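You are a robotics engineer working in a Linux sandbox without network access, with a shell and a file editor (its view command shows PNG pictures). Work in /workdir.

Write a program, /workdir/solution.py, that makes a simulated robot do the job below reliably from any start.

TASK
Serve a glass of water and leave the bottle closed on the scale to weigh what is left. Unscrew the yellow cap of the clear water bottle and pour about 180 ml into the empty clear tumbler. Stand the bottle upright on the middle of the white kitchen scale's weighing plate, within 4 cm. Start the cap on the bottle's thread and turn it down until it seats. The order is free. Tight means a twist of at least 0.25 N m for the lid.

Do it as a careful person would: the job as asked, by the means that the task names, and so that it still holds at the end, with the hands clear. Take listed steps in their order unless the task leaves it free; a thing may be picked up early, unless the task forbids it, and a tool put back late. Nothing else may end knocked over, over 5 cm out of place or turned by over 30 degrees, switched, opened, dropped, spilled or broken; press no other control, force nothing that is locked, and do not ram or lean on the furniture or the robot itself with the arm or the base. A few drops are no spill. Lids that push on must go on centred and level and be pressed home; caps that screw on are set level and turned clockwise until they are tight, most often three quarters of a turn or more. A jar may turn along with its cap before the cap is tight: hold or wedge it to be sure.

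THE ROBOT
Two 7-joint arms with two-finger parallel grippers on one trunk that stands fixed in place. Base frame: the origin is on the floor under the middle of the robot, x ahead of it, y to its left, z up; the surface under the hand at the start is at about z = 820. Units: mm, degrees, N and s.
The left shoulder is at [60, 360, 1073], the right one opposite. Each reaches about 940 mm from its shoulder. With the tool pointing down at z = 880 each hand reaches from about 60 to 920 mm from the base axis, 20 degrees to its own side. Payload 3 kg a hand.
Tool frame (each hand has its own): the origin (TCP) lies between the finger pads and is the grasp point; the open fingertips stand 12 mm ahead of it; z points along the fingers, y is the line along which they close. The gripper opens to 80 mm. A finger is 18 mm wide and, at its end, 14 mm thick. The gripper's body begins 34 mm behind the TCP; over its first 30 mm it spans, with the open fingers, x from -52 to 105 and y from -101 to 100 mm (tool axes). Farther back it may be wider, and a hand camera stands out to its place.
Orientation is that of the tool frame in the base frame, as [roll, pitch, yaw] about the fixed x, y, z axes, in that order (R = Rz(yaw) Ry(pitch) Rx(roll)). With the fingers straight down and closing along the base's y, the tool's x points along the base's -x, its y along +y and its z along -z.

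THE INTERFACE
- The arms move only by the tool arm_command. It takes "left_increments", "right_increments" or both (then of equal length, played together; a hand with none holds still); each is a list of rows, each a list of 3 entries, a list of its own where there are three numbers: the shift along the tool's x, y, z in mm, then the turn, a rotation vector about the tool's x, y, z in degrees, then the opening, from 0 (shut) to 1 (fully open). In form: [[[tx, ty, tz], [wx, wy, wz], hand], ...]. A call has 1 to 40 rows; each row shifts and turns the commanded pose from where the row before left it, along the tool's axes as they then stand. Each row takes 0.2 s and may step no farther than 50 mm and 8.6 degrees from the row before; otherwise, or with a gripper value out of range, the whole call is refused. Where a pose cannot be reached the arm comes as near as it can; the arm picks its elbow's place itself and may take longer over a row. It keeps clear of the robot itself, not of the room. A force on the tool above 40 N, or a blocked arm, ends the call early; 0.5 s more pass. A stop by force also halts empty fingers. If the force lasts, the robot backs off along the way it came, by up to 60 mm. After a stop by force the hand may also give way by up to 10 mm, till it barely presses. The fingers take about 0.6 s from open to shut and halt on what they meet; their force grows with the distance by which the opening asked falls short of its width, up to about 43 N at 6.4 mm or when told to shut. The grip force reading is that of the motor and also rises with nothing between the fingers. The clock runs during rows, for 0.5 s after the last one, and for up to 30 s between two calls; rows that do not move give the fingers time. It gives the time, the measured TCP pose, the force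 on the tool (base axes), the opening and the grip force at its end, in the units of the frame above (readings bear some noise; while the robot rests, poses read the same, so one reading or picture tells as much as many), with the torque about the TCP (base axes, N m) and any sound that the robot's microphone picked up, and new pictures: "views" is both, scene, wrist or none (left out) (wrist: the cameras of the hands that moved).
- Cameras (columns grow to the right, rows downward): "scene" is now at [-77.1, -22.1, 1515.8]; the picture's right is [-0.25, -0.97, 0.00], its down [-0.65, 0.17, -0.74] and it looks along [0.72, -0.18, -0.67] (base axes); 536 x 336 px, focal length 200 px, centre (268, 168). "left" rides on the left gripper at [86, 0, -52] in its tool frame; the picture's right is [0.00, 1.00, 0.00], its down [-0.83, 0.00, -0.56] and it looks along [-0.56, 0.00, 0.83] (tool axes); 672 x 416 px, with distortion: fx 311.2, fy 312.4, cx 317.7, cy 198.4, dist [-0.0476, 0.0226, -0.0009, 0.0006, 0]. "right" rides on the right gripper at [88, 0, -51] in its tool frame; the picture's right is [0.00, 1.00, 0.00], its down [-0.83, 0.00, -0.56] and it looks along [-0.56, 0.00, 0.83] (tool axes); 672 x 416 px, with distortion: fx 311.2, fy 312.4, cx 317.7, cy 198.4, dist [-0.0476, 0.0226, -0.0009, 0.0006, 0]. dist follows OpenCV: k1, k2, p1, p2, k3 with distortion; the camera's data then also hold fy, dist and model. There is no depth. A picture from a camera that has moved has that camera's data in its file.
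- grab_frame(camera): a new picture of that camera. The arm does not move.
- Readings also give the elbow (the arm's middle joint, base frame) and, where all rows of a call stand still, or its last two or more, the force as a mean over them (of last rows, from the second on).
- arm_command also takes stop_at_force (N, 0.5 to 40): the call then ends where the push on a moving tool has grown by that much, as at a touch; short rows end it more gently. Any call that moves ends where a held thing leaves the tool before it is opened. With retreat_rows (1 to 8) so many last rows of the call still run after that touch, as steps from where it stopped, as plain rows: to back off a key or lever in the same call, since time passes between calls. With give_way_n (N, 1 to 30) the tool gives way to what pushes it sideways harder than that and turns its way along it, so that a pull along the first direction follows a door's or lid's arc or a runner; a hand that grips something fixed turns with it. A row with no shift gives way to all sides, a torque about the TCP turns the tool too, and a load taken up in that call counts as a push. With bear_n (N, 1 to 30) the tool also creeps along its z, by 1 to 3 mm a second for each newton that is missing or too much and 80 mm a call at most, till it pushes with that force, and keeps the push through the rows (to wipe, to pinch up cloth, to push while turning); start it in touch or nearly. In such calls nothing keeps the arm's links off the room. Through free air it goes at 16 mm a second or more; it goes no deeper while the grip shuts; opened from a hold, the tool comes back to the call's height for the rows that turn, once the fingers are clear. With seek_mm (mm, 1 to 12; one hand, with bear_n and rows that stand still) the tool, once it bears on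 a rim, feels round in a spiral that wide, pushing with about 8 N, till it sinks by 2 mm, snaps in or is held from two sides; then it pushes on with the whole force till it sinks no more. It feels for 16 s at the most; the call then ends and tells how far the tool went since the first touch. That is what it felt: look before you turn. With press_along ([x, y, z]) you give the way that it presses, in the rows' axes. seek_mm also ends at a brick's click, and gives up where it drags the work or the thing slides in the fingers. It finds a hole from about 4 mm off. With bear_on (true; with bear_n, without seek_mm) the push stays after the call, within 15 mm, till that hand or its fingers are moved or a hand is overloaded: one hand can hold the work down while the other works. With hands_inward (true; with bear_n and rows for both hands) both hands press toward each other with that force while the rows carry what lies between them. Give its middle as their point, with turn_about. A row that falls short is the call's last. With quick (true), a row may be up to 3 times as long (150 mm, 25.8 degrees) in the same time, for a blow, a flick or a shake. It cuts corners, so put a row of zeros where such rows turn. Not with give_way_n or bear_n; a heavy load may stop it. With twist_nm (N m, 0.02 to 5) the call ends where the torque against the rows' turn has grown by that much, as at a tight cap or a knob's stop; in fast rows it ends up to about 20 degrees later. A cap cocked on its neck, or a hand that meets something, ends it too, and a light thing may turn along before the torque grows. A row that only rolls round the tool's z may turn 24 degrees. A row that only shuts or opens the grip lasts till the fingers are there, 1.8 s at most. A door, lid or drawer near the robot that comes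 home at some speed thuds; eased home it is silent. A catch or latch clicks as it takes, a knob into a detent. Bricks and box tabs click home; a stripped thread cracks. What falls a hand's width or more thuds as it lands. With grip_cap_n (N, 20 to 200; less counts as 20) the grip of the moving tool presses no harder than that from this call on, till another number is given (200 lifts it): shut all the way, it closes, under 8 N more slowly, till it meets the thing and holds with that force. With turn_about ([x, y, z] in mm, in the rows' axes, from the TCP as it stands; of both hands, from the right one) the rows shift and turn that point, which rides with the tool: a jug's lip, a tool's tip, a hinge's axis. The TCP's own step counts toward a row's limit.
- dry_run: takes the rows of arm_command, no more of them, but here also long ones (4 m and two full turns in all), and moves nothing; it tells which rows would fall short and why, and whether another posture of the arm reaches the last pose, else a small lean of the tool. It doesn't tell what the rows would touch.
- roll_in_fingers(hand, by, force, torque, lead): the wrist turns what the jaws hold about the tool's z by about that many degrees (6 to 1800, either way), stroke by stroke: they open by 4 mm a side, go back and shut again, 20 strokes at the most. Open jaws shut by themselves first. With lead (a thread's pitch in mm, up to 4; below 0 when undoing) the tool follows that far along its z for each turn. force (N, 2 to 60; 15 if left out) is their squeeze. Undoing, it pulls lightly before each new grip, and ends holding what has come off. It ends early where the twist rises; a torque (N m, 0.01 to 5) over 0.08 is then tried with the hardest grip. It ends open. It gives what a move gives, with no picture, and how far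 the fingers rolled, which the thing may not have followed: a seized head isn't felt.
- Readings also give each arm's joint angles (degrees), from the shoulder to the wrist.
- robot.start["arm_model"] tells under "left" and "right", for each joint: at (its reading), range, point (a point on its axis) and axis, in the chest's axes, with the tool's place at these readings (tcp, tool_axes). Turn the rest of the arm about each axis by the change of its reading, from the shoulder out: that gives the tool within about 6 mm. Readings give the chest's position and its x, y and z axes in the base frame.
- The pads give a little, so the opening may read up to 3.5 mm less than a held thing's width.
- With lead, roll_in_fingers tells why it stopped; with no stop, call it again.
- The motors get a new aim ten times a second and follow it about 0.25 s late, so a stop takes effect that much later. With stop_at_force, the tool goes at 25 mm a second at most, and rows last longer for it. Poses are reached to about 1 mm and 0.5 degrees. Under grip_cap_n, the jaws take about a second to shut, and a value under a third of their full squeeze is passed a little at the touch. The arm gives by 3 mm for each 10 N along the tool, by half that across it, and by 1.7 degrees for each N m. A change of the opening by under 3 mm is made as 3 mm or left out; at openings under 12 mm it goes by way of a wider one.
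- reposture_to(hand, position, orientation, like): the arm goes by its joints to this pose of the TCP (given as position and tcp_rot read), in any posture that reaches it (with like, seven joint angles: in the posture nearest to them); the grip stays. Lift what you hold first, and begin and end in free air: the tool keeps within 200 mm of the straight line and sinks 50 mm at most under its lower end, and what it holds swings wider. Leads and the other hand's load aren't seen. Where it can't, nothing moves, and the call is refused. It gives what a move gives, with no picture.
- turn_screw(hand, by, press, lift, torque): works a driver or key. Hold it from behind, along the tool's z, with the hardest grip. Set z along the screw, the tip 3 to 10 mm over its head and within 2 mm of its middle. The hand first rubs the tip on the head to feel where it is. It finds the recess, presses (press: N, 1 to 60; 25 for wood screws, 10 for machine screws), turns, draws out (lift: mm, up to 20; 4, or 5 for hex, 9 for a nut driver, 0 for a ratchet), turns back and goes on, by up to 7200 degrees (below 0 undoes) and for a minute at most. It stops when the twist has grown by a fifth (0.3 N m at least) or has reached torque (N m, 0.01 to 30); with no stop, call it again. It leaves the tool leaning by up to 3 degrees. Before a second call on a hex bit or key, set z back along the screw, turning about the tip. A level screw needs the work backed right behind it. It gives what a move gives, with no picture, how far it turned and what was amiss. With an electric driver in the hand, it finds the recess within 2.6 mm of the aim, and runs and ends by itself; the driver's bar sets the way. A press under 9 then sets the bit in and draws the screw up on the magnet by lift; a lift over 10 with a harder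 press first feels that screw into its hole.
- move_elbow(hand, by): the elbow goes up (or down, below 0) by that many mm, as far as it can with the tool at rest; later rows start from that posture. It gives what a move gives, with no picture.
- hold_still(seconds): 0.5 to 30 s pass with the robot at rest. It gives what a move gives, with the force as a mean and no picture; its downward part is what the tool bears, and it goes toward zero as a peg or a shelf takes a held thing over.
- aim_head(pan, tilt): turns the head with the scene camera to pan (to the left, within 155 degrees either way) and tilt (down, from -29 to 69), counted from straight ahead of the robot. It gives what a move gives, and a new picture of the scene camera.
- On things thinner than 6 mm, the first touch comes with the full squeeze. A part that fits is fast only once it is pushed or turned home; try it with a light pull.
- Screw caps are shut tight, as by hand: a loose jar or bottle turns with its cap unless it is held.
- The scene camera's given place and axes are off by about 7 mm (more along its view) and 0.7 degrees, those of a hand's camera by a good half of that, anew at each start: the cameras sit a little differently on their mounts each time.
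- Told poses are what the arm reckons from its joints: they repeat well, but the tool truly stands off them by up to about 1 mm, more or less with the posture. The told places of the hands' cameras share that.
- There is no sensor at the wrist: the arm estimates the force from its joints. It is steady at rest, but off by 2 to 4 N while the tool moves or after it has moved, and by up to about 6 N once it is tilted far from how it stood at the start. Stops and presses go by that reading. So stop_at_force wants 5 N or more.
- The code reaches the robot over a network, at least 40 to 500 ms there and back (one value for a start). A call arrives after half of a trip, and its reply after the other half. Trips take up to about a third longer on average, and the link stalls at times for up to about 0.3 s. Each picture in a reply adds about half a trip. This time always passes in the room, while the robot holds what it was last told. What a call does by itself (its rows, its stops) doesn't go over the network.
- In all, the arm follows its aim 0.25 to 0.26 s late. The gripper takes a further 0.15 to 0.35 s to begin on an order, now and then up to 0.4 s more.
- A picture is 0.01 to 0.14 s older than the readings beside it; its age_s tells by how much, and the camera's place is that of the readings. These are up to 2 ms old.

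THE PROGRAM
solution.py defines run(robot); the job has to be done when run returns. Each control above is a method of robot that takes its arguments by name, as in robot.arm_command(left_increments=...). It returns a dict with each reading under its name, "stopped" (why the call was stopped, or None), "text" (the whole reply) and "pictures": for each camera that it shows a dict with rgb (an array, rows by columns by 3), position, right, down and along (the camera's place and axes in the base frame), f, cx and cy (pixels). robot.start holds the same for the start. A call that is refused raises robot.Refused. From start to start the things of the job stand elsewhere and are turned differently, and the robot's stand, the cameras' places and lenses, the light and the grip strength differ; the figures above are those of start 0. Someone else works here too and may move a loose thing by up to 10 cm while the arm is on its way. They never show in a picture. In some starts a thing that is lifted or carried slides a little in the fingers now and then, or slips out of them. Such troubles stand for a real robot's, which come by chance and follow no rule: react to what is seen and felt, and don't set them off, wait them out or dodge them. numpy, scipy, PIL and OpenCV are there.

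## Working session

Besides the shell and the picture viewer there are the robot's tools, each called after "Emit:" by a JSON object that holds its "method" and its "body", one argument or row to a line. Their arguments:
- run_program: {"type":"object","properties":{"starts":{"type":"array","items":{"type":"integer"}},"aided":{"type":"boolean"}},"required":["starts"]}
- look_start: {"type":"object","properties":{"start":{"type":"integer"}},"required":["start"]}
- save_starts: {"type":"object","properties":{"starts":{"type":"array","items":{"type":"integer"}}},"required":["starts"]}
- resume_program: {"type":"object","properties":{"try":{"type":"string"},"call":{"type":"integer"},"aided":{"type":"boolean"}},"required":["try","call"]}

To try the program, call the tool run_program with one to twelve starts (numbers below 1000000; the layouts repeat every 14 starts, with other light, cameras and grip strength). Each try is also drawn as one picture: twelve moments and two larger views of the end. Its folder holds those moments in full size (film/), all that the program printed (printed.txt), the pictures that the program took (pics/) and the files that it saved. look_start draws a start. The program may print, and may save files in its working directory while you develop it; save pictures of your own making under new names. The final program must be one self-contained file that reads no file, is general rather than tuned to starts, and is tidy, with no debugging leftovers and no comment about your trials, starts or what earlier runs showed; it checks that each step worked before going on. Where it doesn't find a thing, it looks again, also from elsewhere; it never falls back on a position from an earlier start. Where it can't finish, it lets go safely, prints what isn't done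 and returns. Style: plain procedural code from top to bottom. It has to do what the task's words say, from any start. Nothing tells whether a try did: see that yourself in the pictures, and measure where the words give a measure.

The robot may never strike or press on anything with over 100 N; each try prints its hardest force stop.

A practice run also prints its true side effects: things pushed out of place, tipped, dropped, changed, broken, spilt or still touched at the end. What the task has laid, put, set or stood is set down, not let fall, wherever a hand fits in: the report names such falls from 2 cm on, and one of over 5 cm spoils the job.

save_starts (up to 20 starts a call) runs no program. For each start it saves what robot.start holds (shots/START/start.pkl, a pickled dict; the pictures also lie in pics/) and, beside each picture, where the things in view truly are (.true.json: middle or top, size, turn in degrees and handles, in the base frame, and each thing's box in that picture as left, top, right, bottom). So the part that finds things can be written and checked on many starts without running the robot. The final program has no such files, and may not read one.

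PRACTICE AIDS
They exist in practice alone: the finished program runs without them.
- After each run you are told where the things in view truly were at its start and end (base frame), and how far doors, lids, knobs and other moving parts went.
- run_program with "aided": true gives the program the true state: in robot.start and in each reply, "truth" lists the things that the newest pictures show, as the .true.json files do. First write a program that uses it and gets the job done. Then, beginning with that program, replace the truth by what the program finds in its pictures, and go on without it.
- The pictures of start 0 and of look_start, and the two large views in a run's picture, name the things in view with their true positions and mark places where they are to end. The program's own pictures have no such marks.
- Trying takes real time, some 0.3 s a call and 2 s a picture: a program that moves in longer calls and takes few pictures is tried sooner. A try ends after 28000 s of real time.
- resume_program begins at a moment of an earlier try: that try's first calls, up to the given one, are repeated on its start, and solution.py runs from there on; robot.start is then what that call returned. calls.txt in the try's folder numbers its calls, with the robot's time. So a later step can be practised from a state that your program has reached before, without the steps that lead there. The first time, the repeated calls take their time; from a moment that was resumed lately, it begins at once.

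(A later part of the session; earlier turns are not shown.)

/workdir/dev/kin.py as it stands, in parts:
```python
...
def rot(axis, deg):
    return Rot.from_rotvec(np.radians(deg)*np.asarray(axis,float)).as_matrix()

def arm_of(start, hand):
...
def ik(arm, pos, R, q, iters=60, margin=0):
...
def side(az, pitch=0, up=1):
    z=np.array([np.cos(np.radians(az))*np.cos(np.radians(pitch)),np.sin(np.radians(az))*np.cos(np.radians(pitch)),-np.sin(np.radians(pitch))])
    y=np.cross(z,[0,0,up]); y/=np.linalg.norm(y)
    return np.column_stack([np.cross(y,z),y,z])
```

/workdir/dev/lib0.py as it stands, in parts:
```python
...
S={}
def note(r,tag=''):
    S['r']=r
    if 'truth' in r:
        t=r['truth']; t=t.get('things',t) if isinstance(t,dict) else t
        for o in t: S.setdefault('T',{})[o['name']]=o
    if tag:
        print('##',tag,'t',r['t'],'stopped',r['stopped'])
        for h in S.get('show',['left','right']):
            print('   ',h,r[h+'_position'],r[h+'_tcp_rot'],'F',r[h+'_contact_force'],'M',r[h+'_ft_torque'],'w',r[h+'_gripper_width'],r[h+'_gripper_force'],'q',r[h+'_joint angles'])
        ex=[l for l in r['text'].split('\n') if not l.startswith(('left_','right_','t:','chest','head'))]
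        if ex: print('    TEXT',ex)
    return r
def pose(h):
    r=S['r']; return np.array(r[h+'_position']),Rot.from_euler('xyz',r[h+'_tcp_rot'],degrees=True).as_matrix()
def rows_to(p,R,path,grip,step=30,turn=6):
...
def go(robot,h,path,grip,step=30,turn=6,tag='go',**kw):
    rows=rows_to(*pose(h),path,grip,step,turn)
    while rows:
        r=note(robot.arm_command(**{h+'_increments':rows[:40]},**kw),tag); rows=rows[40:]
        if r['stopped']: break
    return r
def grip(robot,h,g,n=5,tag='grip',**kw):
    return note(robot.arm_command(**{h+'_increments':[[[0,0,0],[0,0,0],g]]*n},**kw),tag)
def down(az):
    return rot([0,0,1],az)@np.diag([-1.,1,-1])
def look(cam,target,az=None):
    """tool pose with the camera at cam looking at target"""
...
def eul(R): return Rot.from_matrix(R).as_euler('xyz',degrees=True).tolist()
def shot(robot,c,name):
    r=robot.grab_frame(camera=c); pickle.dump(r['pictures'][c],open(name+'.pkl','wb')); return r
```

```bash
cd /workdir; ls runs/002_start0 runs/002_start0/pics; cat runs/002_start0/calls.txt | cut -c1-200; cut -c1-220 runs/002_start0/printed.txt | head -50
```

```text
runs/002_start0:
a_left.pkl
a_right.pkl
a_scene.pkl
b_right.pkl
c_left.pkl
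c_right.pkl
calls.txt
d_right.pkl
film
film.png
pics
printed.txt
solution.py

runs/002_start0/pics:
000_left.json
000_left.png
000_right.json
000_right.png
000_scene.json
000_scene.png
004_left.json
004_left.png
005_scene.json
005_scene.png
007_right.json
007_right.png
010_right.json
010_right.png
012_right.json
012_right.png
013_left.json
013_left.png
021_right.json
021_right.png
1 3.8 s reposture_to
2 5.9 s arm_command
3 6.2 s grab_frame
4 6.6 s grab_frame
5 10.1 s arm_command
6 10.4 s grab_frame
7 12.9 s arm_command
8 13.2 s grab_frame
9 16.1 s arm_command
10 16.4 s grab_frame
11 16.9 s grab_frame
12 18.7 s hold_still
13 20.1 s arm_command
14 21.9 s hold_still
15 23.7 s arm_command
16 25.5 s hold_still
17 25.7 s grab_frame
## start t 0.0 stopped None
    left [448.8, 290.8, 1176.7] [180.0, 0.1, 179.9] F [0.0, 0.0, 0.0] M [0.0, 0.0, 0.0] w 80.1 0.0 q [3.9, -30.1, 5.0, 132.7, 2.6, 77.2, 7.6]
    right [555.5, -159.9, 1201.2] [-180.0, 0.0, 179.9] F [0.0, 0.0, 0.0] M [0.0, 0.0, 0.0] w 80.1 0.1 q [16.8, -5.1, 4.9, 105.3, 0.5, 79.8, 21.7]
[[  19.7    6.8    7.3  124.1 -117.9   55.7  -42.7]] [0.]
## repost t 3.8 stopped None
    left [682.5, 163.8, 1105.4] [178.1, -84.9, 22.0] F [0.8, 1.6, 1.6] M [0.29, 0.24, -0.54] w 80.1 0.1 q [15.8, 6.9, 11.4, 124.1, -117.9, 56.1, -42.8]
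    right [555.4, -159.9, 1201.3] [-180.0, 0.0, 179.9] F [-0.3, -0.5, 1.0] M [0.0, -0.15, -0.05] w 80.1 0.0 q [16.8, -5.1, 4.9, 105.3, 0.5, 79.8, 21.7]
## go t 5.9 stopped None
    left [683.2, 164.4, 935.8] [-179.2, -85.1, 18.9] F [1.2, -0.3, 2.9] M [0.33, 0.57, -0.41] w 80.1 0.1 q [21.8, 26.2, 6.9, 123.4, -126.8, 67.6, -26.2]
    right [555.6, -159.9, 1201.2] [-180.0, 0.0, 179.9] F [-0.1, 0.3, 0.1] M [0.01, -0.11, -0.05] w 80.1 0.0 q [16.8, -5.1, 4.9, 105.3, 0.5, 79.8, 21.7]
    TEXT ["left joints allow a turn about the tool's z of: [190.0, -150.0]"]
## go t 10.1 stopped None
    left [683.1, 164.7, 936.2] [-179.2, -85.1, 18.9] F [1.0, -0.8, 2.3] M [0.37, 0.52, -0.33] w 80.1 0.1 q [21.7, 26.1, 6.9, 123.4, -126.8, 67.5, -26.2]
    right [675.2, -25.3, 1097.5] [179.9, 29.2, -110.3] F [-0.5, -2.3, 2.0] M [0.08, -0.25, 0.05] w 80.1 0.0 q [15.2, 16.2, 11.1, 100.6, 24.5, 44.6, -59.2]
    TEXT ["right joints allow a turn about the tool's z of: [180.0, -190.0]"]
## go t 12.9 stopped None
    left [795.0, 204.5, 925.7] [-178.4, -85.1, 18.4] F [-1.4, 0.1, 1.1] M [0.41, 0.4, -0.43] w 80.1 0.1 q [16.5, 38.4, 3.0, 103.3, -132.1, 57.8, -29.1]
    right [674.9, -25.5, 1097.5] [179.9, 29.2, -110.5] F [-1.2, -1.8, 1.8] M [0.17, -0.31, -0.03] w 80.1 0.0 q [15.2, 16.1, 11.1, 100.8, 24.5, 44.5, -59.0]
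    TEXT ["left joints allow a turn about the tool's z of: [190.0, -180.0]"]
## grip t 16.1 stopped None
    left [794.5, 204.2, 925.8] [-178.9, -85.4, 19.0] F [-1.6, 0.7, 3.8] M [0.44, 0.43, -0.42] w 59.8 42.6 q [16.6, 38.4, 3.0, 103.4, -132.1, 58.2, -28.9]
    right [675.0, -25.4, 1097.5] [179.9, 29.2, -110.5] F [-1.3, -2.0, 1.5] M [0.19, -0.31, -0.02] w 80.1 0.0 q [15.2, 16.1, 11.1, 100.8, 24.5, 44.5, -59.0]
    TEXT ["left joints allow a turn about the tool's z of: [190.0, -180.0]"]
{'name': 'water bottle', 'centre': [799.0, 206.0, 927.0], 'size': [64.0, 64.0, 213.0], 'yaw': -74.0, 'tilt': 1, 'foot_top_z': [820.0, 1034.0]}
## still t 18.7 stopped None
    left [794.5, 204.2, 925.8] [-179.0, -85.4, 19.1] F [-1.5, 0.6, 3.8] M [0.43, 0.43, -0.42] w 59.8 42.7 q [16.6, 38.4, 3.0, 103.4, -132.2, 58.2, -28.9]
    right [675.0, -25.4, 1097.5] [179.9, 29.2, -110.5] F [-1.4, -2.0, 1.6] M [0.18, -0.31, -0.03] w 80.1 0.0 q [15.2, 16.1, 11.1, 100.8, 24.5, 44.5, -59.0]
## go t 20.1 stopped None
    left [796.4, 205.2, 954.5] [179.3, -84.5, 20.8] F [-0.6, 1.1, -4.2] M [0.32, 0.24, -0.56] w 59.8 43.2 q [16.1, 35.0, 3.0, 104.0, -130.7, 55.2, -31.3]
    right [675.2, -25.4, 1097.3] [179.9, 29.2, -110.5] F [-1.1, -2.2, 1.7] M [0.15, -0.26, 0.0] w 80.1 0.1 q [15.2, 16.1, 11.1, 100.7, 24.5, 44.5, -59.0]
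    TEXT ["left joints allow a turn about the tool's z of: [190.0, -180.0]"]
## still t 21.9 stopped None
    left [796.4, 204.9, 954.5] [179.4, -84.5, 20.7] F [-0.8, 1.1, -4.2] M [0.31, 0.24, -0.56] w 59.8 42.8 q [16.2, 35.0, 3.0, 103.9, -130.7, 55.3, -31.2]
    right [675.2, -25.4, 1097.3] [179.9, 29.2, -110.5] F [-1.0, -2.2, 1.8] M [0.16, -0.25, -0.01] w 80.1 0.0 q [15.2, 16.1, 11.1, 100.7, 24.5, 44.5, -59.0]
## go t 23.7 stopped None
    left [795.2, 204.7, 1044.6] [-178.4, -85.1, 18.3] F [0.7, 0.2, -2.4] M [0.45, 0.5, -0.37] w 59.8 43.0 q [15.8, 25.8, 2.7, 105.3, -126.7, 50.3, -38.4]
    right [675.3, -25.4, 1097.2] [179.9, 29.2, -110.5] F [-1.2, -2.3, 1.5] M [0.17, -0.28, 0.02] w 80.1 0.0 q [15.2, 16.1, 11.1, 100.8, 24.5, 44.5, -59.0]
    TEXT ["left joints allow a turn about the tool's z of: [170.0, -160.0]"]
## still t 25.5 stopped None
    left [795.1, 204.5, 1044.8] [-178.4, -85.1, 18.3] F [0.4, 0.0, -2.1] M [0.44, 0.52, -0.37] w 59.8 42.5 q [15.8, 25.9, 2.7, 105.3, -126.7, 50.4, -38.3]
    right [675.2, -25.4, 1097.3] [179.9, 29.2, -110.5] F [-1.4, -2.3, 1.6] M [0.17, -0.3, 0.01] w 80.1 0.1 q [15.2, 16.1, 11.1, 100.8, 24.5, 44.5, -59.0]
{'name': 'water bottle', 'centre': [799.0, 207.0, 1046.0], 'size': [64.0, 64.0, 213.0], 'yaw': -74.0, 'tilt': 1, 'foot_top_z': [939.0, 1153.0]}
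Traceback (most recent call last):
  File "solution.py", line 117, in run
    go(robot,'right',[([600,-420,1200],down(0))],1)
    ~~^^^^^^^^^^^^^^^^^^^^^^^^^^^^^^^^^^^^^^^^^^^^^
```

View /workdir/runs/002_start0/film.png

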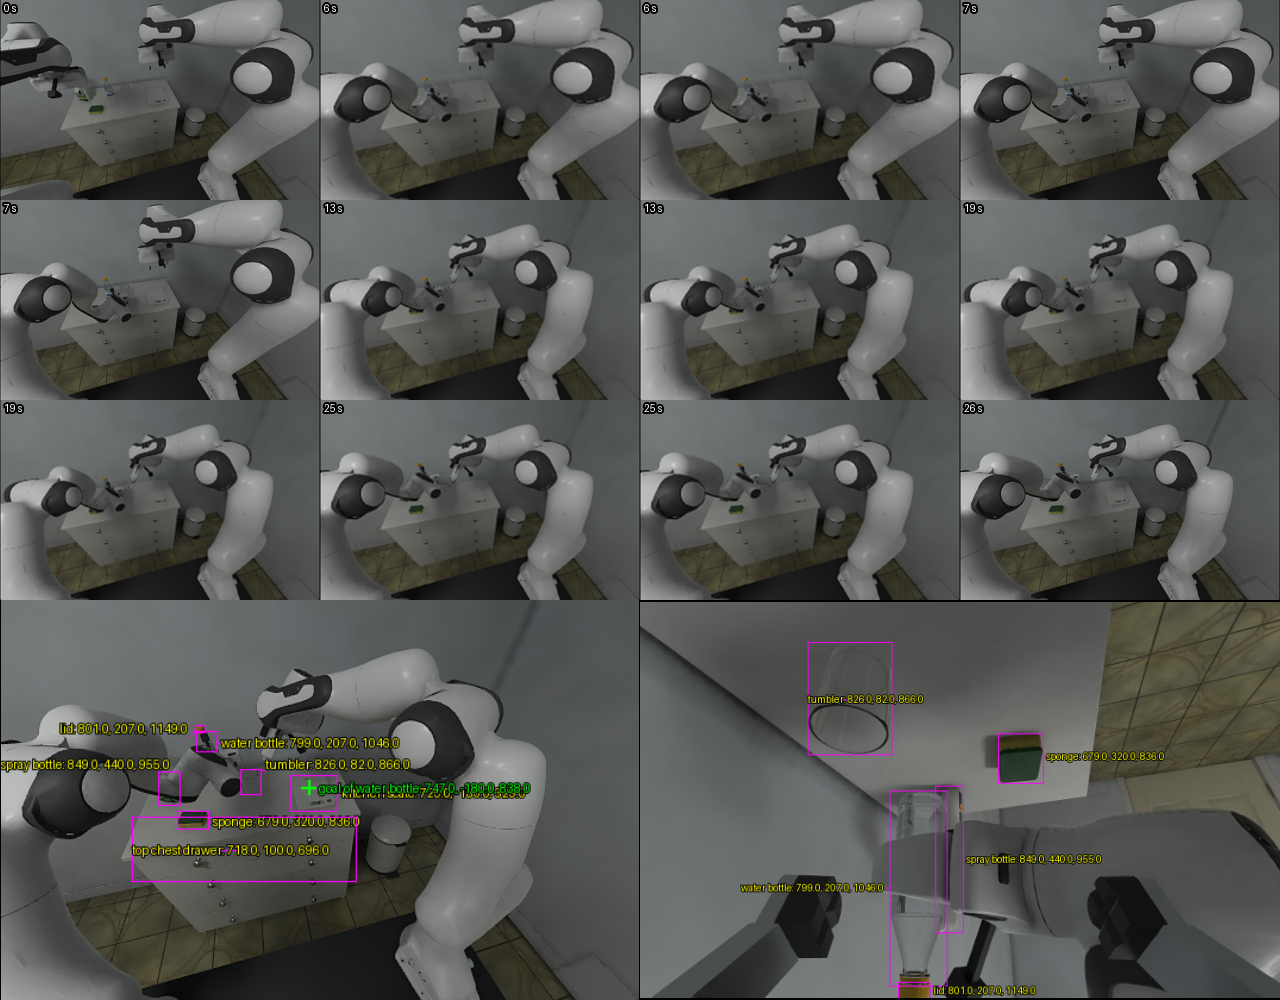

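```bash
cd /workdir; cat > dev/show.py <<'E'
import sys,cv2,numpy as np
# usage: show.py out cols scale files...   (wrist pictures are turned upright with suffix :r)
out,cols,sc=sys.argv[1],int(sys.argv[2]),float(sys.argv[3])
ims=[]
for f in sys.argv[4:]:
    r=f.endswith(':r'); f=f[:-2] if r else f
    im=cv2.imread(f)
    if r: im=im[::-1,::-1]
    im=cv2.resize(im,(int(672*sc),int(416*sc)),interpolation=cv2.INTER_CUBIC)
    im=np.clip(im*(210/np.percentile(im,97)),0,255).astype(np.uint8)
    cv2.putText(im,'/'.join(f.split('/')[-3::2]),(5,15),0,0.45,(0,255,255),1)
    ims.append(im)
while len(ims)%cols: ims.append(ims[0]*0)
cv2.imwrite(out,np.vstack([np.hstack(ims[i:i+cols]) for i in range(0,len(ims),cols)]))
E
P=runs/002_start0/pics; python3 dev/show.py z.png 2 1.1 $P/004_left.png:r $P/013_left.png:r $P/007_right.png:r $P/012_right.png:r
```

```text
(no output)
```

View /workdir/z.png

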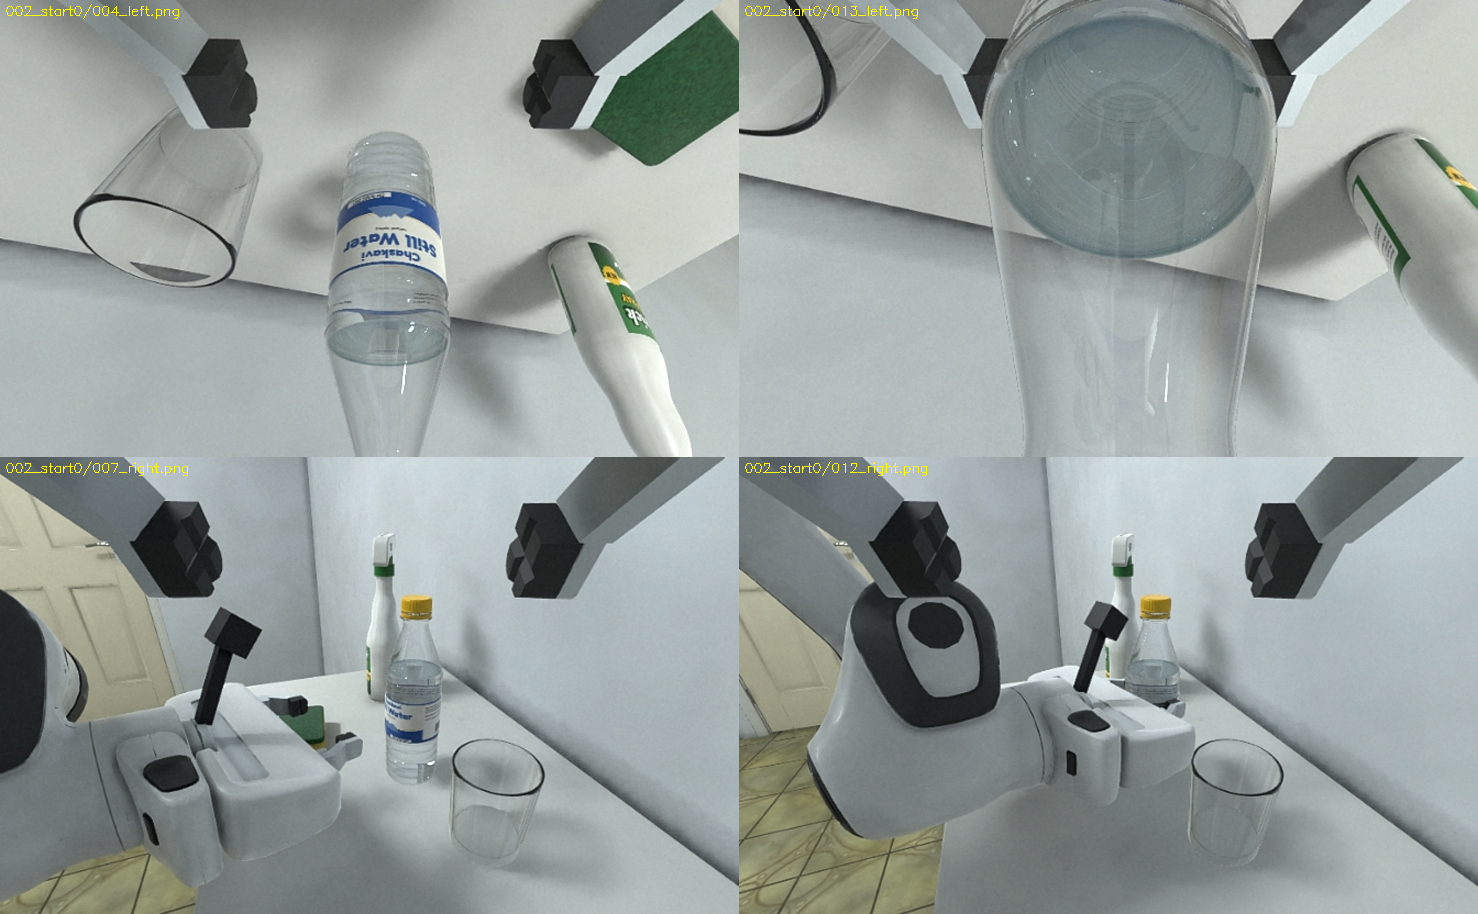

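```bash
cd /workdir/dev; python3 - <<'E'
s=open('lib0.py').read()
s=s.replace("    S['r']=r\n","    if 'left_position' in r: S['r']=r\n")
s=s.replace("pickle.dump(r['pictures'][c],open(name+'.pkl','wb')); return r","return note(r)")
s=s.replace("not l.startswith(('left_','right_','t:','chest','head'))","not l.startswith(('left_','right_','t:','chest','head','left joints','right joints'))")
s+='''
def tr(*names):
    for n in names:
        o=S['T'].get(n); print('    TRUE',n,{k:v for k,v in (o or {}).items() if k not in('box','name','size')})
'''
open('lib0.py','w').write(s)
E
cat > e2.py <<'E'
def run(robot):
    note(robot.start,'start')
    T=S['T']; b=np.array(T['water bottle']['centre']); pan=np.array(T['kitchen scale pan']['top'])
    L=arm_of(robot.start,'left')
    R=side(20,2); g=np.array([b[0],b[1],935])-R[:,2]*4
    pre=g-R[:,2]*100
    hi=pre+[0,0,170]
    q,e=ik(L,hi,R,[16,39,4,103,-132,58,-29]); print(q,e)
    note(robot.reposture_to(hand='left',position=hi.tolist(),orientation=eul(R),like=q[0].tolist()),'repost')
    go(robot,'left',[(pre,R)],1)
    go(robot,'left',[(g,R)],1,step=15)
    grip(robot,'left',0,8)
    go(robot,'left',[(g+[0,0,110],R)],0,step=20)
    go(robot,'right',[([560,-420,1200],down(0))],1)
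    R2=side(-15,2); g2=pan+[0,0,115]-R2[:,2]*4
    go(robot,'left',[(g2+[0,0,100],R2)],0)
    go(robot,'left',[(g2+[0,0,15],R2)],0)
    go(robot,'left',[(g2+[0,0,-5],R2)],0,step=4,stop_at_force=6)
    shot(robot,'right','e_right'); tr('water bottle')
    grip(robot,'left',1)
    go(robot,'left',[(g2+[0,0,-20],R2)],1)
    go(robot,'right',[look([600,-400,1010],[660,-170,838])],1)
    shot(robot,'right','f_right'); tr('water bottle','kitchen scale')
    grip(robot,'left',0,8)
    go(robot,'right',[([660,-380,1150],down(60))],1)
    c=np.array(S['T']['lid']['centre'])
    go(robot,'right',[(c+[0,0,80],down(75))],0.6)
    shot(robot,'right','f_right'); tr('water bottle','lid')
    c=np.array(S['T']['lid']['centre'])
    go(robot,'right',[(c+[0,0,5],down(75))],0.6,step=10)
    shot(robot,'right','f_right'); tr('water bottle','lid')
    for i in range(8):
        r=note(robot.roll_in_fingers(hand='right',by=-120,force=40,lead=-2.7),'roll')
        shot(robot,'right','f_right'); tr('water bottle','lid')
        if r['right_gripper_force']>5 : break
    p,R=pose('right')
    go(robot,'right',[(p+[0,0,40],R)],0,step=10)
    shot(robot,'right','f_right'); tr('water bottle','lid')
E
cat kin.py lib0.py e2.py > ../solution.py
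```

```text
(no output)
```

Emit:
{"method": "run_program", "body": {
  "starts": [0],
  "aided": true
}}

```text
start 0: the program ran to its end; ended at 110 s after 28 calls; force stops 0; side effects: water is still touched; water/cap is still touched; picture: runs/003_start0/film.png
truly, at the start (base frame, mm): water bottle middle [799.0, 206.0, 926.0], turned -73.0 degrees; tumbler middle [826.0, 82.0, 866.0], turned 58.0 degrees; kitchen scale pan top [747.0, -180.0, 838.0], turned -90.0 degrees; kitchen scale tare button middle [643.0, -235.0, 839.0], slid to -0.0 (shut 0.0, open 2.0); lid middle [799.0, 206.0, 1030.0], turned -73.0 degrees; kitchen scale middle [729.0, -180.0, 829.0], turned -90.0 degrees; sponge middle [679.0, 320.0, 836.0]
truly, at the end (base frame, mm): water bottle middle [748.0, -180.0, 945.0], turned -109.0 degrees; tumbler middle [826.0, 82.0, 866.0], turned 58.0 degrees; kitchen scale pan top [747.0, -180.0, 838.0], turned -90.0 degrees; lid middle [748.0, -182.0, 1096.0], turned -107.0 degrees; kitchen scale middle [729.0, -180.0, 829.0], turned -90.0 degrees; kitchen scale tare button middle [643.0, -235.0, 839.0], slid to -0.0 (shut 0.0, open 2.0); top chest drawer middle [718.0, 100.0, 696.0], slid to 0.0 (shut 0.0, open 343.0)
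truly, parts that move: kitchen scale tare button slides from 0 (shut) to 2 (open) mm: -0 at the start, -0 to -0 on the way, -0 at the end; spray bottle trigger turns from 0 (shut) to 20 (open) degrees: -0 at the start, -0 to -0 on the way, -0 at the end; top chest drawer slides from 0 (shut) to 343 (open) mm: 0 at the start, 0 to 0 on the way, 0 at the end; second chest drawer slides from 0 (shut) to 343 (open) mm: 0 at the start, 0 to 0 on the way, 0 at the end
: [1041.0, 1054.0]}
## roll t 58.6 stopped None
    left [743.1, -179.2, 933.1] [-177.1, -87.6, -17.9] F [1.3, -2.2, 2.2] M [0.41, 0.55, -0.09] w 59.8 43.0 q [32.4, 56.9, 13.6, 71.6, -144.4, 46.4, -37.8]
    right [747.1, -180.7, 1053.7] [179.9, 0.2, 14.2] F [-1.5, -0.6, 0.7] M [0.16, -0.19, -0.1] w 47.3 0.1 q [5.7, 31.2, 12.1, 77.4, -6.7, 72.2, -176.1]
    TEXT ['fingers rolled: -120.0', 'strokes: 3']
    TRUE water bottle {'centre': [748.0, -180.0, 944.0], 'yaw': -109.0, 'tilt': 0, 'foot_top_z': [838.0, 1051.0]}
    TRUE lid {'centre': [748.0, -180.0, 1049.0], 'yaw': 12.0, 'tilt': 0, 'foot_top_z': [1043.0, 1056.0]}
## roll t 84.1 stopped None
    left [743.1, -179.1, 933.1] [-177.8, -87.5, -17.2] F [2.4, -2.5, 2.1] M [0.43, 0.62, -0.08] w 59.8 42.8 q [32.4, 56.9, 13.6, 71.7, -144.4, 46.3, -37.8]
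    right [747.1, -180.8, 1055.2] [179.6, -0.3, 14.7] F [-1.8, 1.1, 0.0] M [-0.05, -0.18, -0.01] w 46.8 0.0 q [3.2, 31.1, 15.5, 77.9, -8.7, 71.8, -175.5]
    TEXT ['fingers rolled: -120.0', 'strokes: 2']
    TRUE water bottle {'centre': [748.0, -180.0, 944.0], 'yaw': -109.0, 'tilt': 0, 'foot_top_z': [838.0, 1051.0]}
    TRUE lid {'centre': [748.0, -180.0, 1051.0], 'yaw': 133.0, 'tilt': 0, 'foot_top_z': [1044.0, 1057.0]}
## roll t 107.5 stopped it has come off its thread and is still held
    left [742.9, -179.1, 933.1] [-179.3, -87.5, -15.7] F [1.6, -3.1, 2.9] M [0.41, 0.72, 0.08] w 59.8 42.5 q [32.4, 56.9, 13.6, 71.7, -144.3, 46.2, -37.8]
    right [747.2, -181.5, 1059.8] [179.6, -0.4, 15.2] F [-1.1, 0.6, -1.0] M [0.03, -0.14, -0.12] w 30.4 42.8 q [1.2, 31.2, 18.2, 77.5, -10.2, 72.4, -175.3]
    TEXT ['fingers rolled: -120.0', 'strokes: 2', 'stopped: it has come off its thread and is still held']
    TRUE water bottle {'centre': [748.0, -180.0, 945.0], 'yaw': -109.0, 'tilt': 0, 'foot_top_z': [838.0, 1051.0]}
    TRUE lid {'centre': [748.0, -181.0, 1056.0], 'yaw': -107.0, 'tilt': 0, 'foot_top_z': [1049.0, 1062.0]}
## go t 109.6 stopped None
    left [742.9, -179.1, 933.1] [-179.3, -87.5, -15.7] F [1.7, -3.0, 2.9] M [0.43, 0.71, 0.09] w 59.8 42.1 q [32.4, 56.9, 13.6, 71.7, -144.3, 46.2, -37.8]
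    right [747.2, -182.0, 1100.2] [179.6, -0.3, 15.2] F [-0.6, -0.5, -0.9] M [0.1, -0.02, -0.08] w 30.4 42.7 q [1.4, 30.7, 18.5, 72.4, -10.0, 78.0, -175.7]
    TRUE water bottle {'centre': [748.0, -180.0, 945.0], 'yaw': -109.0, 'tilt': 0, 'foot_top_z': [838.0, 1051.0]}
    TRUE lid {'centre': [748.0, -182.0, 1096.0], 'yaw': -107.0, 'tilt': 0, 'foot_top_z': [1090.0, 1103.0]}
```

```bash
cd /workdir; ls runs/003_start0/pics | grep png | tr '\n' ' '; cut -c1-200 runs/003_start0/printed.txt | sed -n 22,68p; P=runs/003_start0/pics; python3 dev/show.py z.png 2 1.0 $(ls $P/*right.png | sed -n '3,5p;9p')
```

```text
000_left.png 000_right.png 000_scene.png 013_right.png 018_right.png 023_right.png 026_right.png 029_right.png 032_right.png 035_right.png 037_right.png     right [559.8, -419.6, 1200.0] [179.9, -0.1, 179.9] F [-1.9, 0.7, 1.9] M [-0.14, -0.09, -0.09] w 80.1 0.0 q [4.6, -10.8, -10.5, 111.5, -1.8, 79.2, -5.2]
## go t 18.7 stopped None
    left [743.8, -179.5, 1051.9] [-173.1, -87.8, -21.5] F [1.1, -0.7, -3.4] M [0.38, 0.47, -0.12] w 59.8 42.8 q [31.1, 46.3, 14.4, 73.7, -136.6, 40.4, -46.5]
    right [559.8, -419.7, 1200.0] [-180.0, 0.0, 179.9] F [-1.7, 2.5, 3.0] M [-0.28, -0.17, -0.09] w 80.1 0.0 q [4.7, -10.8, -10.4, 111.5, -2.0, 79.2, -5.1]
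## go t 20.1 stopped None
    left [743.4, -179.3, 968.4] [-173.7, -88.2, -21.4] F [0.3, -1.3, -2.9] M [0.25, 0.47, -0.14] w 59.8 42.6 q [32.8, 53.3, 12.6, 73.0, -142.8, 44.7, -38.8]
    right [559.8, -419.8, 1200.0] [-180.0, 0.0, 179.9] F [-2.2, 1.6, 3.2] M [-0.15, -0.22, -0.05] w 80.1 0.1 q [4.7, -10.8, -10.4, 111.5, -2.0, 79.2, -5.1]
## go t 22.3 stopped stopped in row 6 (left hand): the force on the tool changed by as much as was asked; the commanded pose now lies on the row's line, as far along as the tool got
    left [743.7, -178.5, 953.0] [169.9, -88.1, -4.9] F [1.0, -1.7, -2.1] M [0.31, 0.62, -0.1] w 59.8 42.6 q [31.8, 54.9, 14.1, 72.6, -144.1, 46.0, -38.2]
    right [559.9, -419.8, 1200.0] [-180.0, 0.0, 179.9] F [-2.3, 0.8, 2.5] M [-0.1, -0.21, -0.01] w 80.1 0.0 q [4.7, -10.8, -10.4, 111.5, -2.0, 79.2, -5.1]
    TEXT ["stopped in row 6 (left hand): the force on the tool changed by as much as was asked; the commanded pose now lies on the row's line, as far along as the tool got"]
    TRUE water bottle {'centre': [749.0, -179.0, 945.0], 'yaw': -108.0, 'tilt': 0, 'foot_top_z': [838.0, 1051.0]}
## grip t 24.7 stopped None
    left [743.7, -178.7, 953.0] [169.8, -88.1, -4.8] F [1.3, -1.5, 1.4] M [0.37, 0.62, -0.11] w 79.8 0.0 q [31.9, 55.0, 14.1, 72.6, -144.1, 46.0, -38.2]
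    right [559.8, -419.9, 1200.0] [-180.0, 0.0, 179.9] F [-2.3, 0.8, 2.4] M [-0.1, -0.21, 0.0] w 80.1 0.1 q [4.6, -10.8, -10.4, 111.5, -2.0, 79.2, -5.1]
## go t 25.7 stopped None
    left [743.1, -179.3, 933.2] [-176.5, -87.6, -18.5] F [1.7, -0.6, 2.3] M [0.29, 0.52, -0.18] w 79.8 0.1 q [32.4, 57.0, 13.7, 71.6, -144.4, 46.4, -37.9]
    right [559.7, -419.8, 1200.1] [-180.0, 0.0, 179.9] F [-2.1, 0.6, 2.5] M [-0.06, -0.19, -0.02] w 80.1 0.1 q [4.6, -10.8, -10.4, 111.5, -2.0, 79.2, -5.1]
## go t 29.1 stopped None
    left [743.2, -179.3, 933.1] [-176.5, -87.6, -18.5] F [1.6, -0.6, 1.7] M [0.28, 0.54, -0.1] w 79.8 0.0 q [32.3, 57.0, 13.7, 71.6, -144.4, 46.4, -37.9]
    right [625.6, -304.4, 991.2] [179.9, 19.8, -104.7] F [-2.4, 0.2, 1.1] M [0.02, -0.25, -0.06] w 80.1 0.1 q [11.7, 7.0, -10.4, 124.0, 28.2, 47.1, -92.8]
    TRUE water bottle {'centre': [748.0, -180.0, 944.0], 'yaw': -109.0, 'tilt': 0, 'foot_top_z': [838.0, 1051.0]}
    TRUE kitchen scale {'centre': [729.0, -180.0, 829.0], 'yaw': -90.0, 'tilt': 0, 'foot_top_z': [820.0, 838.0]}
## grip t 32.4 stopped None
    left [743.2, -179.2, 933.1] [-176.8, -87.6, -18.2] F [1.5, -0.7, 1.7] M [0.26, 0.53, -0.12] w 59.8 43.2 q [32.3, 57.0, 13.7, 71.6, -144.4, 46.4, -37.9]
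    right [625.4, -304.4, 991.7] [179.9, 19.8, -104.9] F [-2.4, 0.1, 1.0] M [0.02, -0.27, -0.05] w 80.1 0.1 q [11.7, 6.9, -10.4, 124.0, 28.2, 47.0, -92.7]
## go t 34.4 stopped None
    left [743.2, -179.2, 933.1] [-176.8, -87.6, -18.2] F [1.6, -1.3, 1.8] M [0.23, 0.5, -0.09] w 59.8 42.2 q [32.3, 56.9, 13.7, 71.6, -144.4, 46.3, -37.9]
    right [659.6, -379.9, 1149.5] [-179.9, 0.2, -119.7] F [-0.7, 0.1, 0.5] M [-0.05, 0.04, -0.03] w 80.1 0.1 q [11.3, 6.9, -14.0, 98.4, 1.9, 74.7, -63.5]
## go t 36.7 stopped None
    left [743.1, -179.1, 933.1] [-176.8, -87.6, -18.2] F [1.2, -1.2, 1.6] M [0.29, 0.52, -0.05] w 59.8 42.8 q [32.3, 56.9, 13.7, 71.6, -144.4, 46.4, -37.8]
    right [748.2, -180.7, 1128.0] [179.6, 0.0, -105.0] F [-1.7, -1.8, -1.4] M [0.19, -0.19, -0.06] w 48.1 0.1 q [18.1, 31.0, -5.2, 66.3, 2.9, 83.2, -61.7]
    TRUE water bottle {'centre': [748.0, -180.0, 944.0], 'yaw': -109.0, 'tilt': 0, 'foot_top_z': [838.0, 1051.0]}
    TRUE lid {'centre': [748.0, -180.0, 1048.0], 'yaw': -109.0, 'tilt': 0, 'foot_top_z': [1041.0, 1054.0]}
## go t 39.5 stopped None
    left [743.1, -179.2, 933.1] [-176.6, -87.6, -18.4] F [1.4, -0.8, 1.8] M [0.31, 0.55, -0.02] w 59.8 42.8 q [32.4, 56.9, 13.6, 71.6, -144.4, 46.4, -37.9]
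    right [748.7, -179.5, 1052.3] [-179.9, 0.1, -105.0] F [-1.4, -0.2, -0.5] M [0.11, -0.01, 0.11] w 48.1 0.0 q [20.3, 31.1, -7.6, 77.4, 4.1, 71.6, -62.5]
    TRUE water bottle {'centre': [748.0, -180.0, 944.0], 'yaw': -109.0, 'tilt': 0, 'foot_top_z': [838.0, 1051.0]}
    TRUE lid {'centre': [748.0, -180.0, 1048.0], 'yaw': -109.0, 'tilt': 0, 'foot_top_z': [1041.0, 1054.0]}
## roll t 58.6 stopped None
    left [743.1, -179.2, 933.1] [-177.1, -87.6, -17.9] F [1.3, -2.2, 2.2] M [0.41, 0.55, -0.09] w 59.8 43.0 q [32.4, 56.9, 13.6, 71.6, -144.4, 46.4, -37.8]
    right [747.1, -180.7, 1053.7] [179.9, 0.2, 14.2] F [-1.5, -0.6, 0.7] M [0.16, -0.19, -0.1] w 47.3 0.1 q [5.7, 31.2, 12.1, 77.4, -6.7, 72.2, -176.1]
    TEXT ['fingers rolled: -120.0', 'strokes: 3']
    TRUE water bottle {'centre': [748.0, -180.0, 944.0], 'yaw': -109.0, 'tilt': 0, 'foot_top_z': [838.0, 1051.0]}
    TRUE lid {'centre': [748.0, -180.0, 1049.0], 'yaw': 12.0, 'tilt': 0, 'foot_top_z': [1043.0, 1056.0]}
## roll t 84.1 stopped None
    left [743.1, -179.1, 933.1] [-177.8, -87.5, -17.2] F [2.4, -2.5, 2.1] M [0.43, 0.62, -0.08] w 59.8 42.8 q [32.4, 56.9, 13.6, 71.7, -144.4, 46.3, -37.8]
```

View /workdir/z.png

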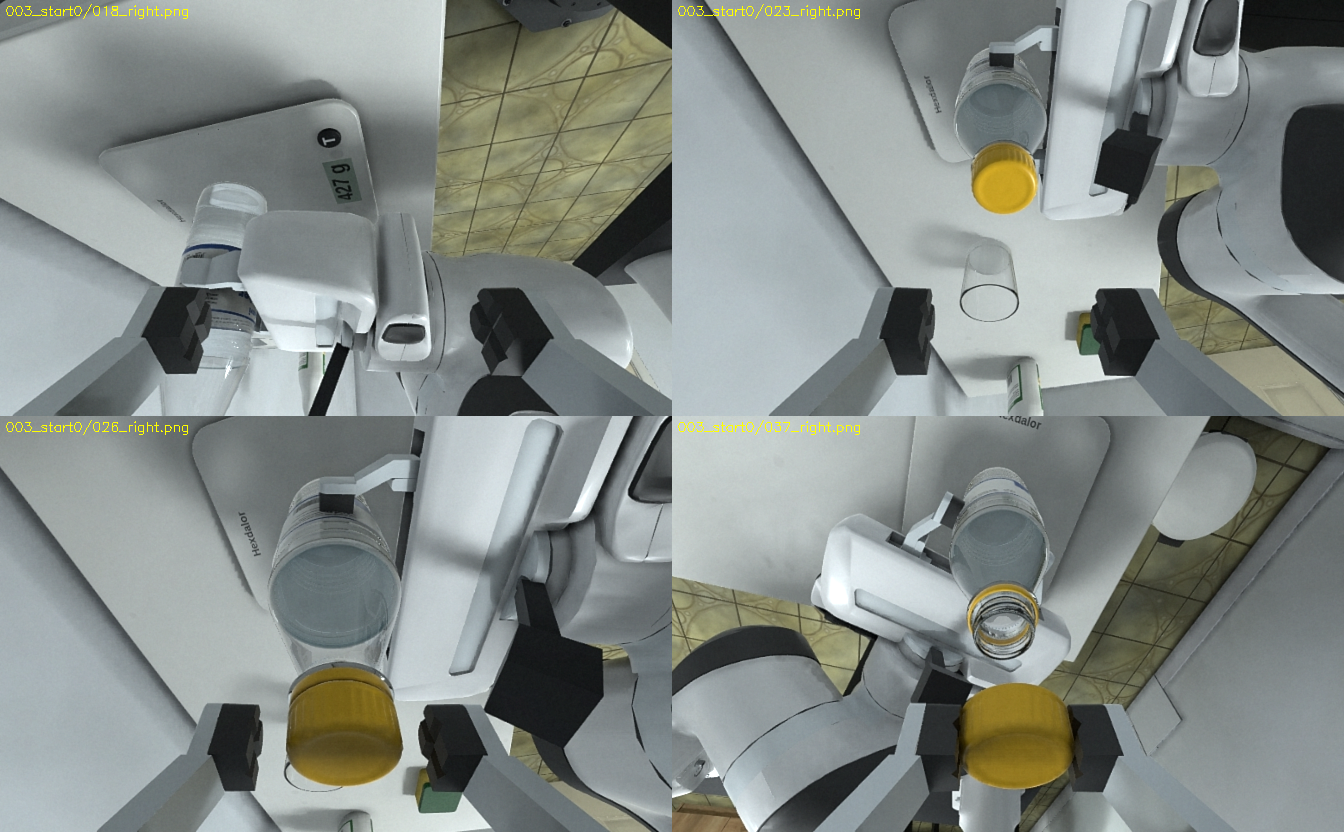

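```bash
cd /workdir/dev; cat > cam.py <<'E'
import json, cv2, numpy as np
def load(path):
    c=json.load(open(path.replace('.png','.json')))
    c={k:(np.array(v) if isinstance(v,list) else v) for k,v in c.items()}
    c['rgb']=cv2.imread(path)[...,::-1].copy()
    return c
def project(c,P):
    d=np.asarray(P,float)-c['position']
    z=d@c['along']; x=d@c['right']/z; y=d@c['down']/z
    k1,k2,p1,p2,k3=c.get('dist',np.zeros(5))
    r2=x*x+y*y; s=1+r2*(k1+r2*(k2+r2*k3))
    return np.stack([c['cx']+c['f']*(x*s+2*p1*x*y+p2*(r2+2*x*x)),c['cy']+c.get('fy',c['f'])*(y*s+p1*(r2+2*y*y)+2*p2*x*y)],-1)
E
cat > t2.py <<'E'
from cam import *
c=load('../runs/002_start0/pics/007_right.png')
# rectify on the vertical plane through the object's axis
def rect(c,xy,z0,z1,w,s):
    d=np.array(xy)-c['position'][:2]; d/=np.linalg.norm(d); e=np.array([d[1],-d[0],0])
    u,z=np.meshgrid(np.arange(-w,w,1/s),np.arange(z1,z0,-1/s))
    P=np.array([*xy,0])+u[...,None]*e+z[...,None]*[0,0,1]
    m=project(c,P).astype(np.float32)
    im=cv2.remap(c['rgb'],m[...,0],m[...,1],cv2.INTER_CUBIC)
    im=np.clip(im*1.6,0,255).astype(np.uint8)
    for zz in range(0,z1-z0-10,10):
        y=int((z1-z0-10-zz)*s); cv2.line(im,(0,y),(25,y),(255,0,0)); cv2.putText(im,str(zz),(27,y+4),0,.4,(255,0,0))
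    for uu in range(-40,41,10):
        cv2.line(im,(int((w+uu)*s),0),(int((w+uu)*s),15),(255,0,0)); cv2.line(im,(int((w+uu)*s),im.shape[0]-15),(int((w+uu)*s),im.shape[0]),(255,0,0))
    return im
a=rect(c,(799,206),810,1050,55,4); b=rect(c,(826,82),810,1050,60,4)
d=rect(load('../runs/002_start0/pics/004_left.png'),(799,206),810,1050,55,4)
e=rect(load('../runs/002_start0/pics/021_right.png'),(800,207),929,1169,55,4)
cv2.imwrite('../z.png',np.hstack([a,b,d,e])[...,::-1])
E
python3 t2.py
```

```text
(no output)
```

View /workdir/z.png

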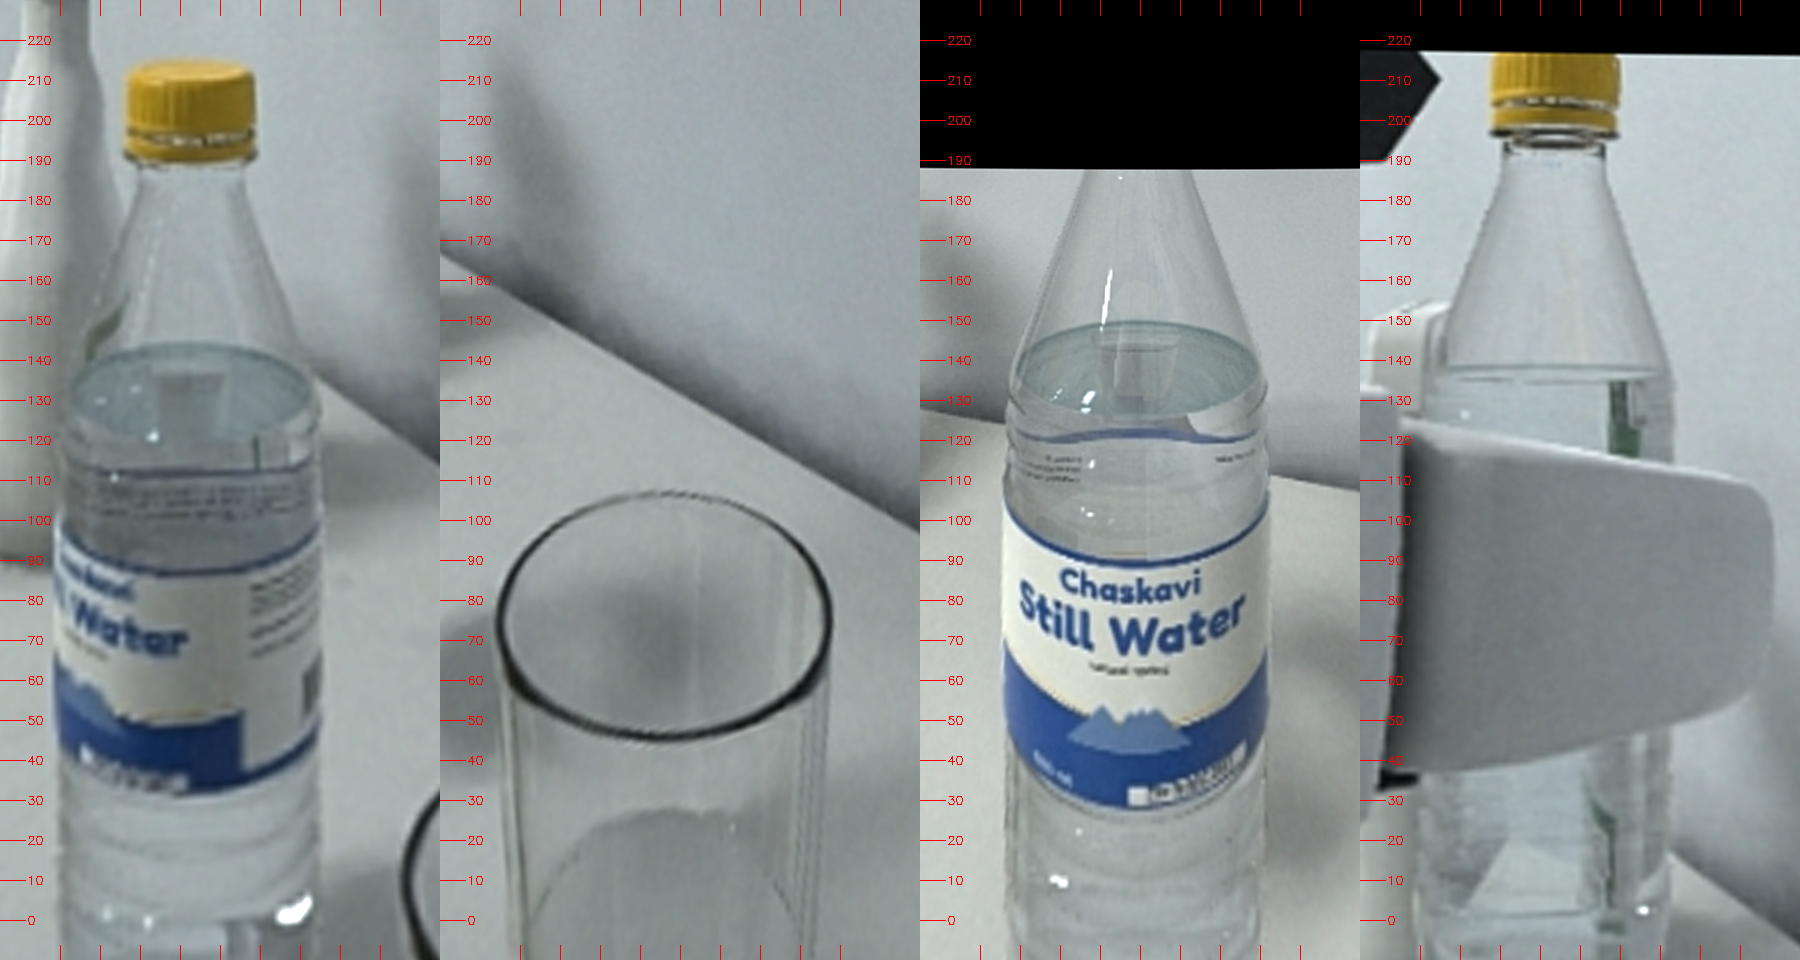

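```bash
cd /workdir/dev; cat > e3.py <<'E'
def run(robot):
    note(robot.start,'start')
    note(robot.grab_frame(camera='scene'))
    print(robot.start.get('truth'))
    T=S['T']; t=np.array([826,82,912.])
    p,R=pose('left'); base=np.array([748,-180,838.])
    off=p-base; R0=R; az0=-15
    def bottle(lip,az,tilt):
        B=rot([0,0,1],az)@rot([1,0,0],tilt)
        o=lip-B@[0,-11,213]
        A=rot([0,0,1],-az0)
        return o+B@A@off, B@A@R0
    pr,Rr=pose('right')
    go(robot,'right',[(pr+[0,0,80],Rr),([650,-400,1180],down(75))],0,turn=8)
    go(robot,'left',[(p+[0,0,130],R)],0,step=15)
    az=15
    lip=t+rot([0,0,1],az)@[0,10,0]
    go(robot,'left',[bottle(lip+[-20,110,270],az,0)],0,step=20)
    go(robot,'right',[look([760,-150,1030],[826,82,890])],0)
    shot(robot,'right','')
    path=[bottle(lip+[-20*(1-k/60),110*(1-k/60),270-(270-85)*k/60],az,k) for k in range(5,61,5)]
    go(robot,'left',path,0)
    shot(robot,'right',''); tr('water bottle','tumbler')
    for k in range(62,87,2):
        h=max(45,85-(k-60)*2)
        rows=rows_to(*pose('left'),[bottle(lip+[0,0,h],az,k)],0,turn=0.5)
        note(robot.arm_command(left_increments=rows),'tilt %d'%k)
        shot(robot,'right',''); tr('water bottle','tumbler')
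        note(robot.hold_still(seconds=3))
        shot(robot,'right','')
    go(robot,'left',[bottle(lip+[0,0,85],az,60)]+path[::-1],0)
    shot(robot,'right','')
E
cat kin.py lib0.py e3.py > ../solution.py
```

```text
(no output)
```

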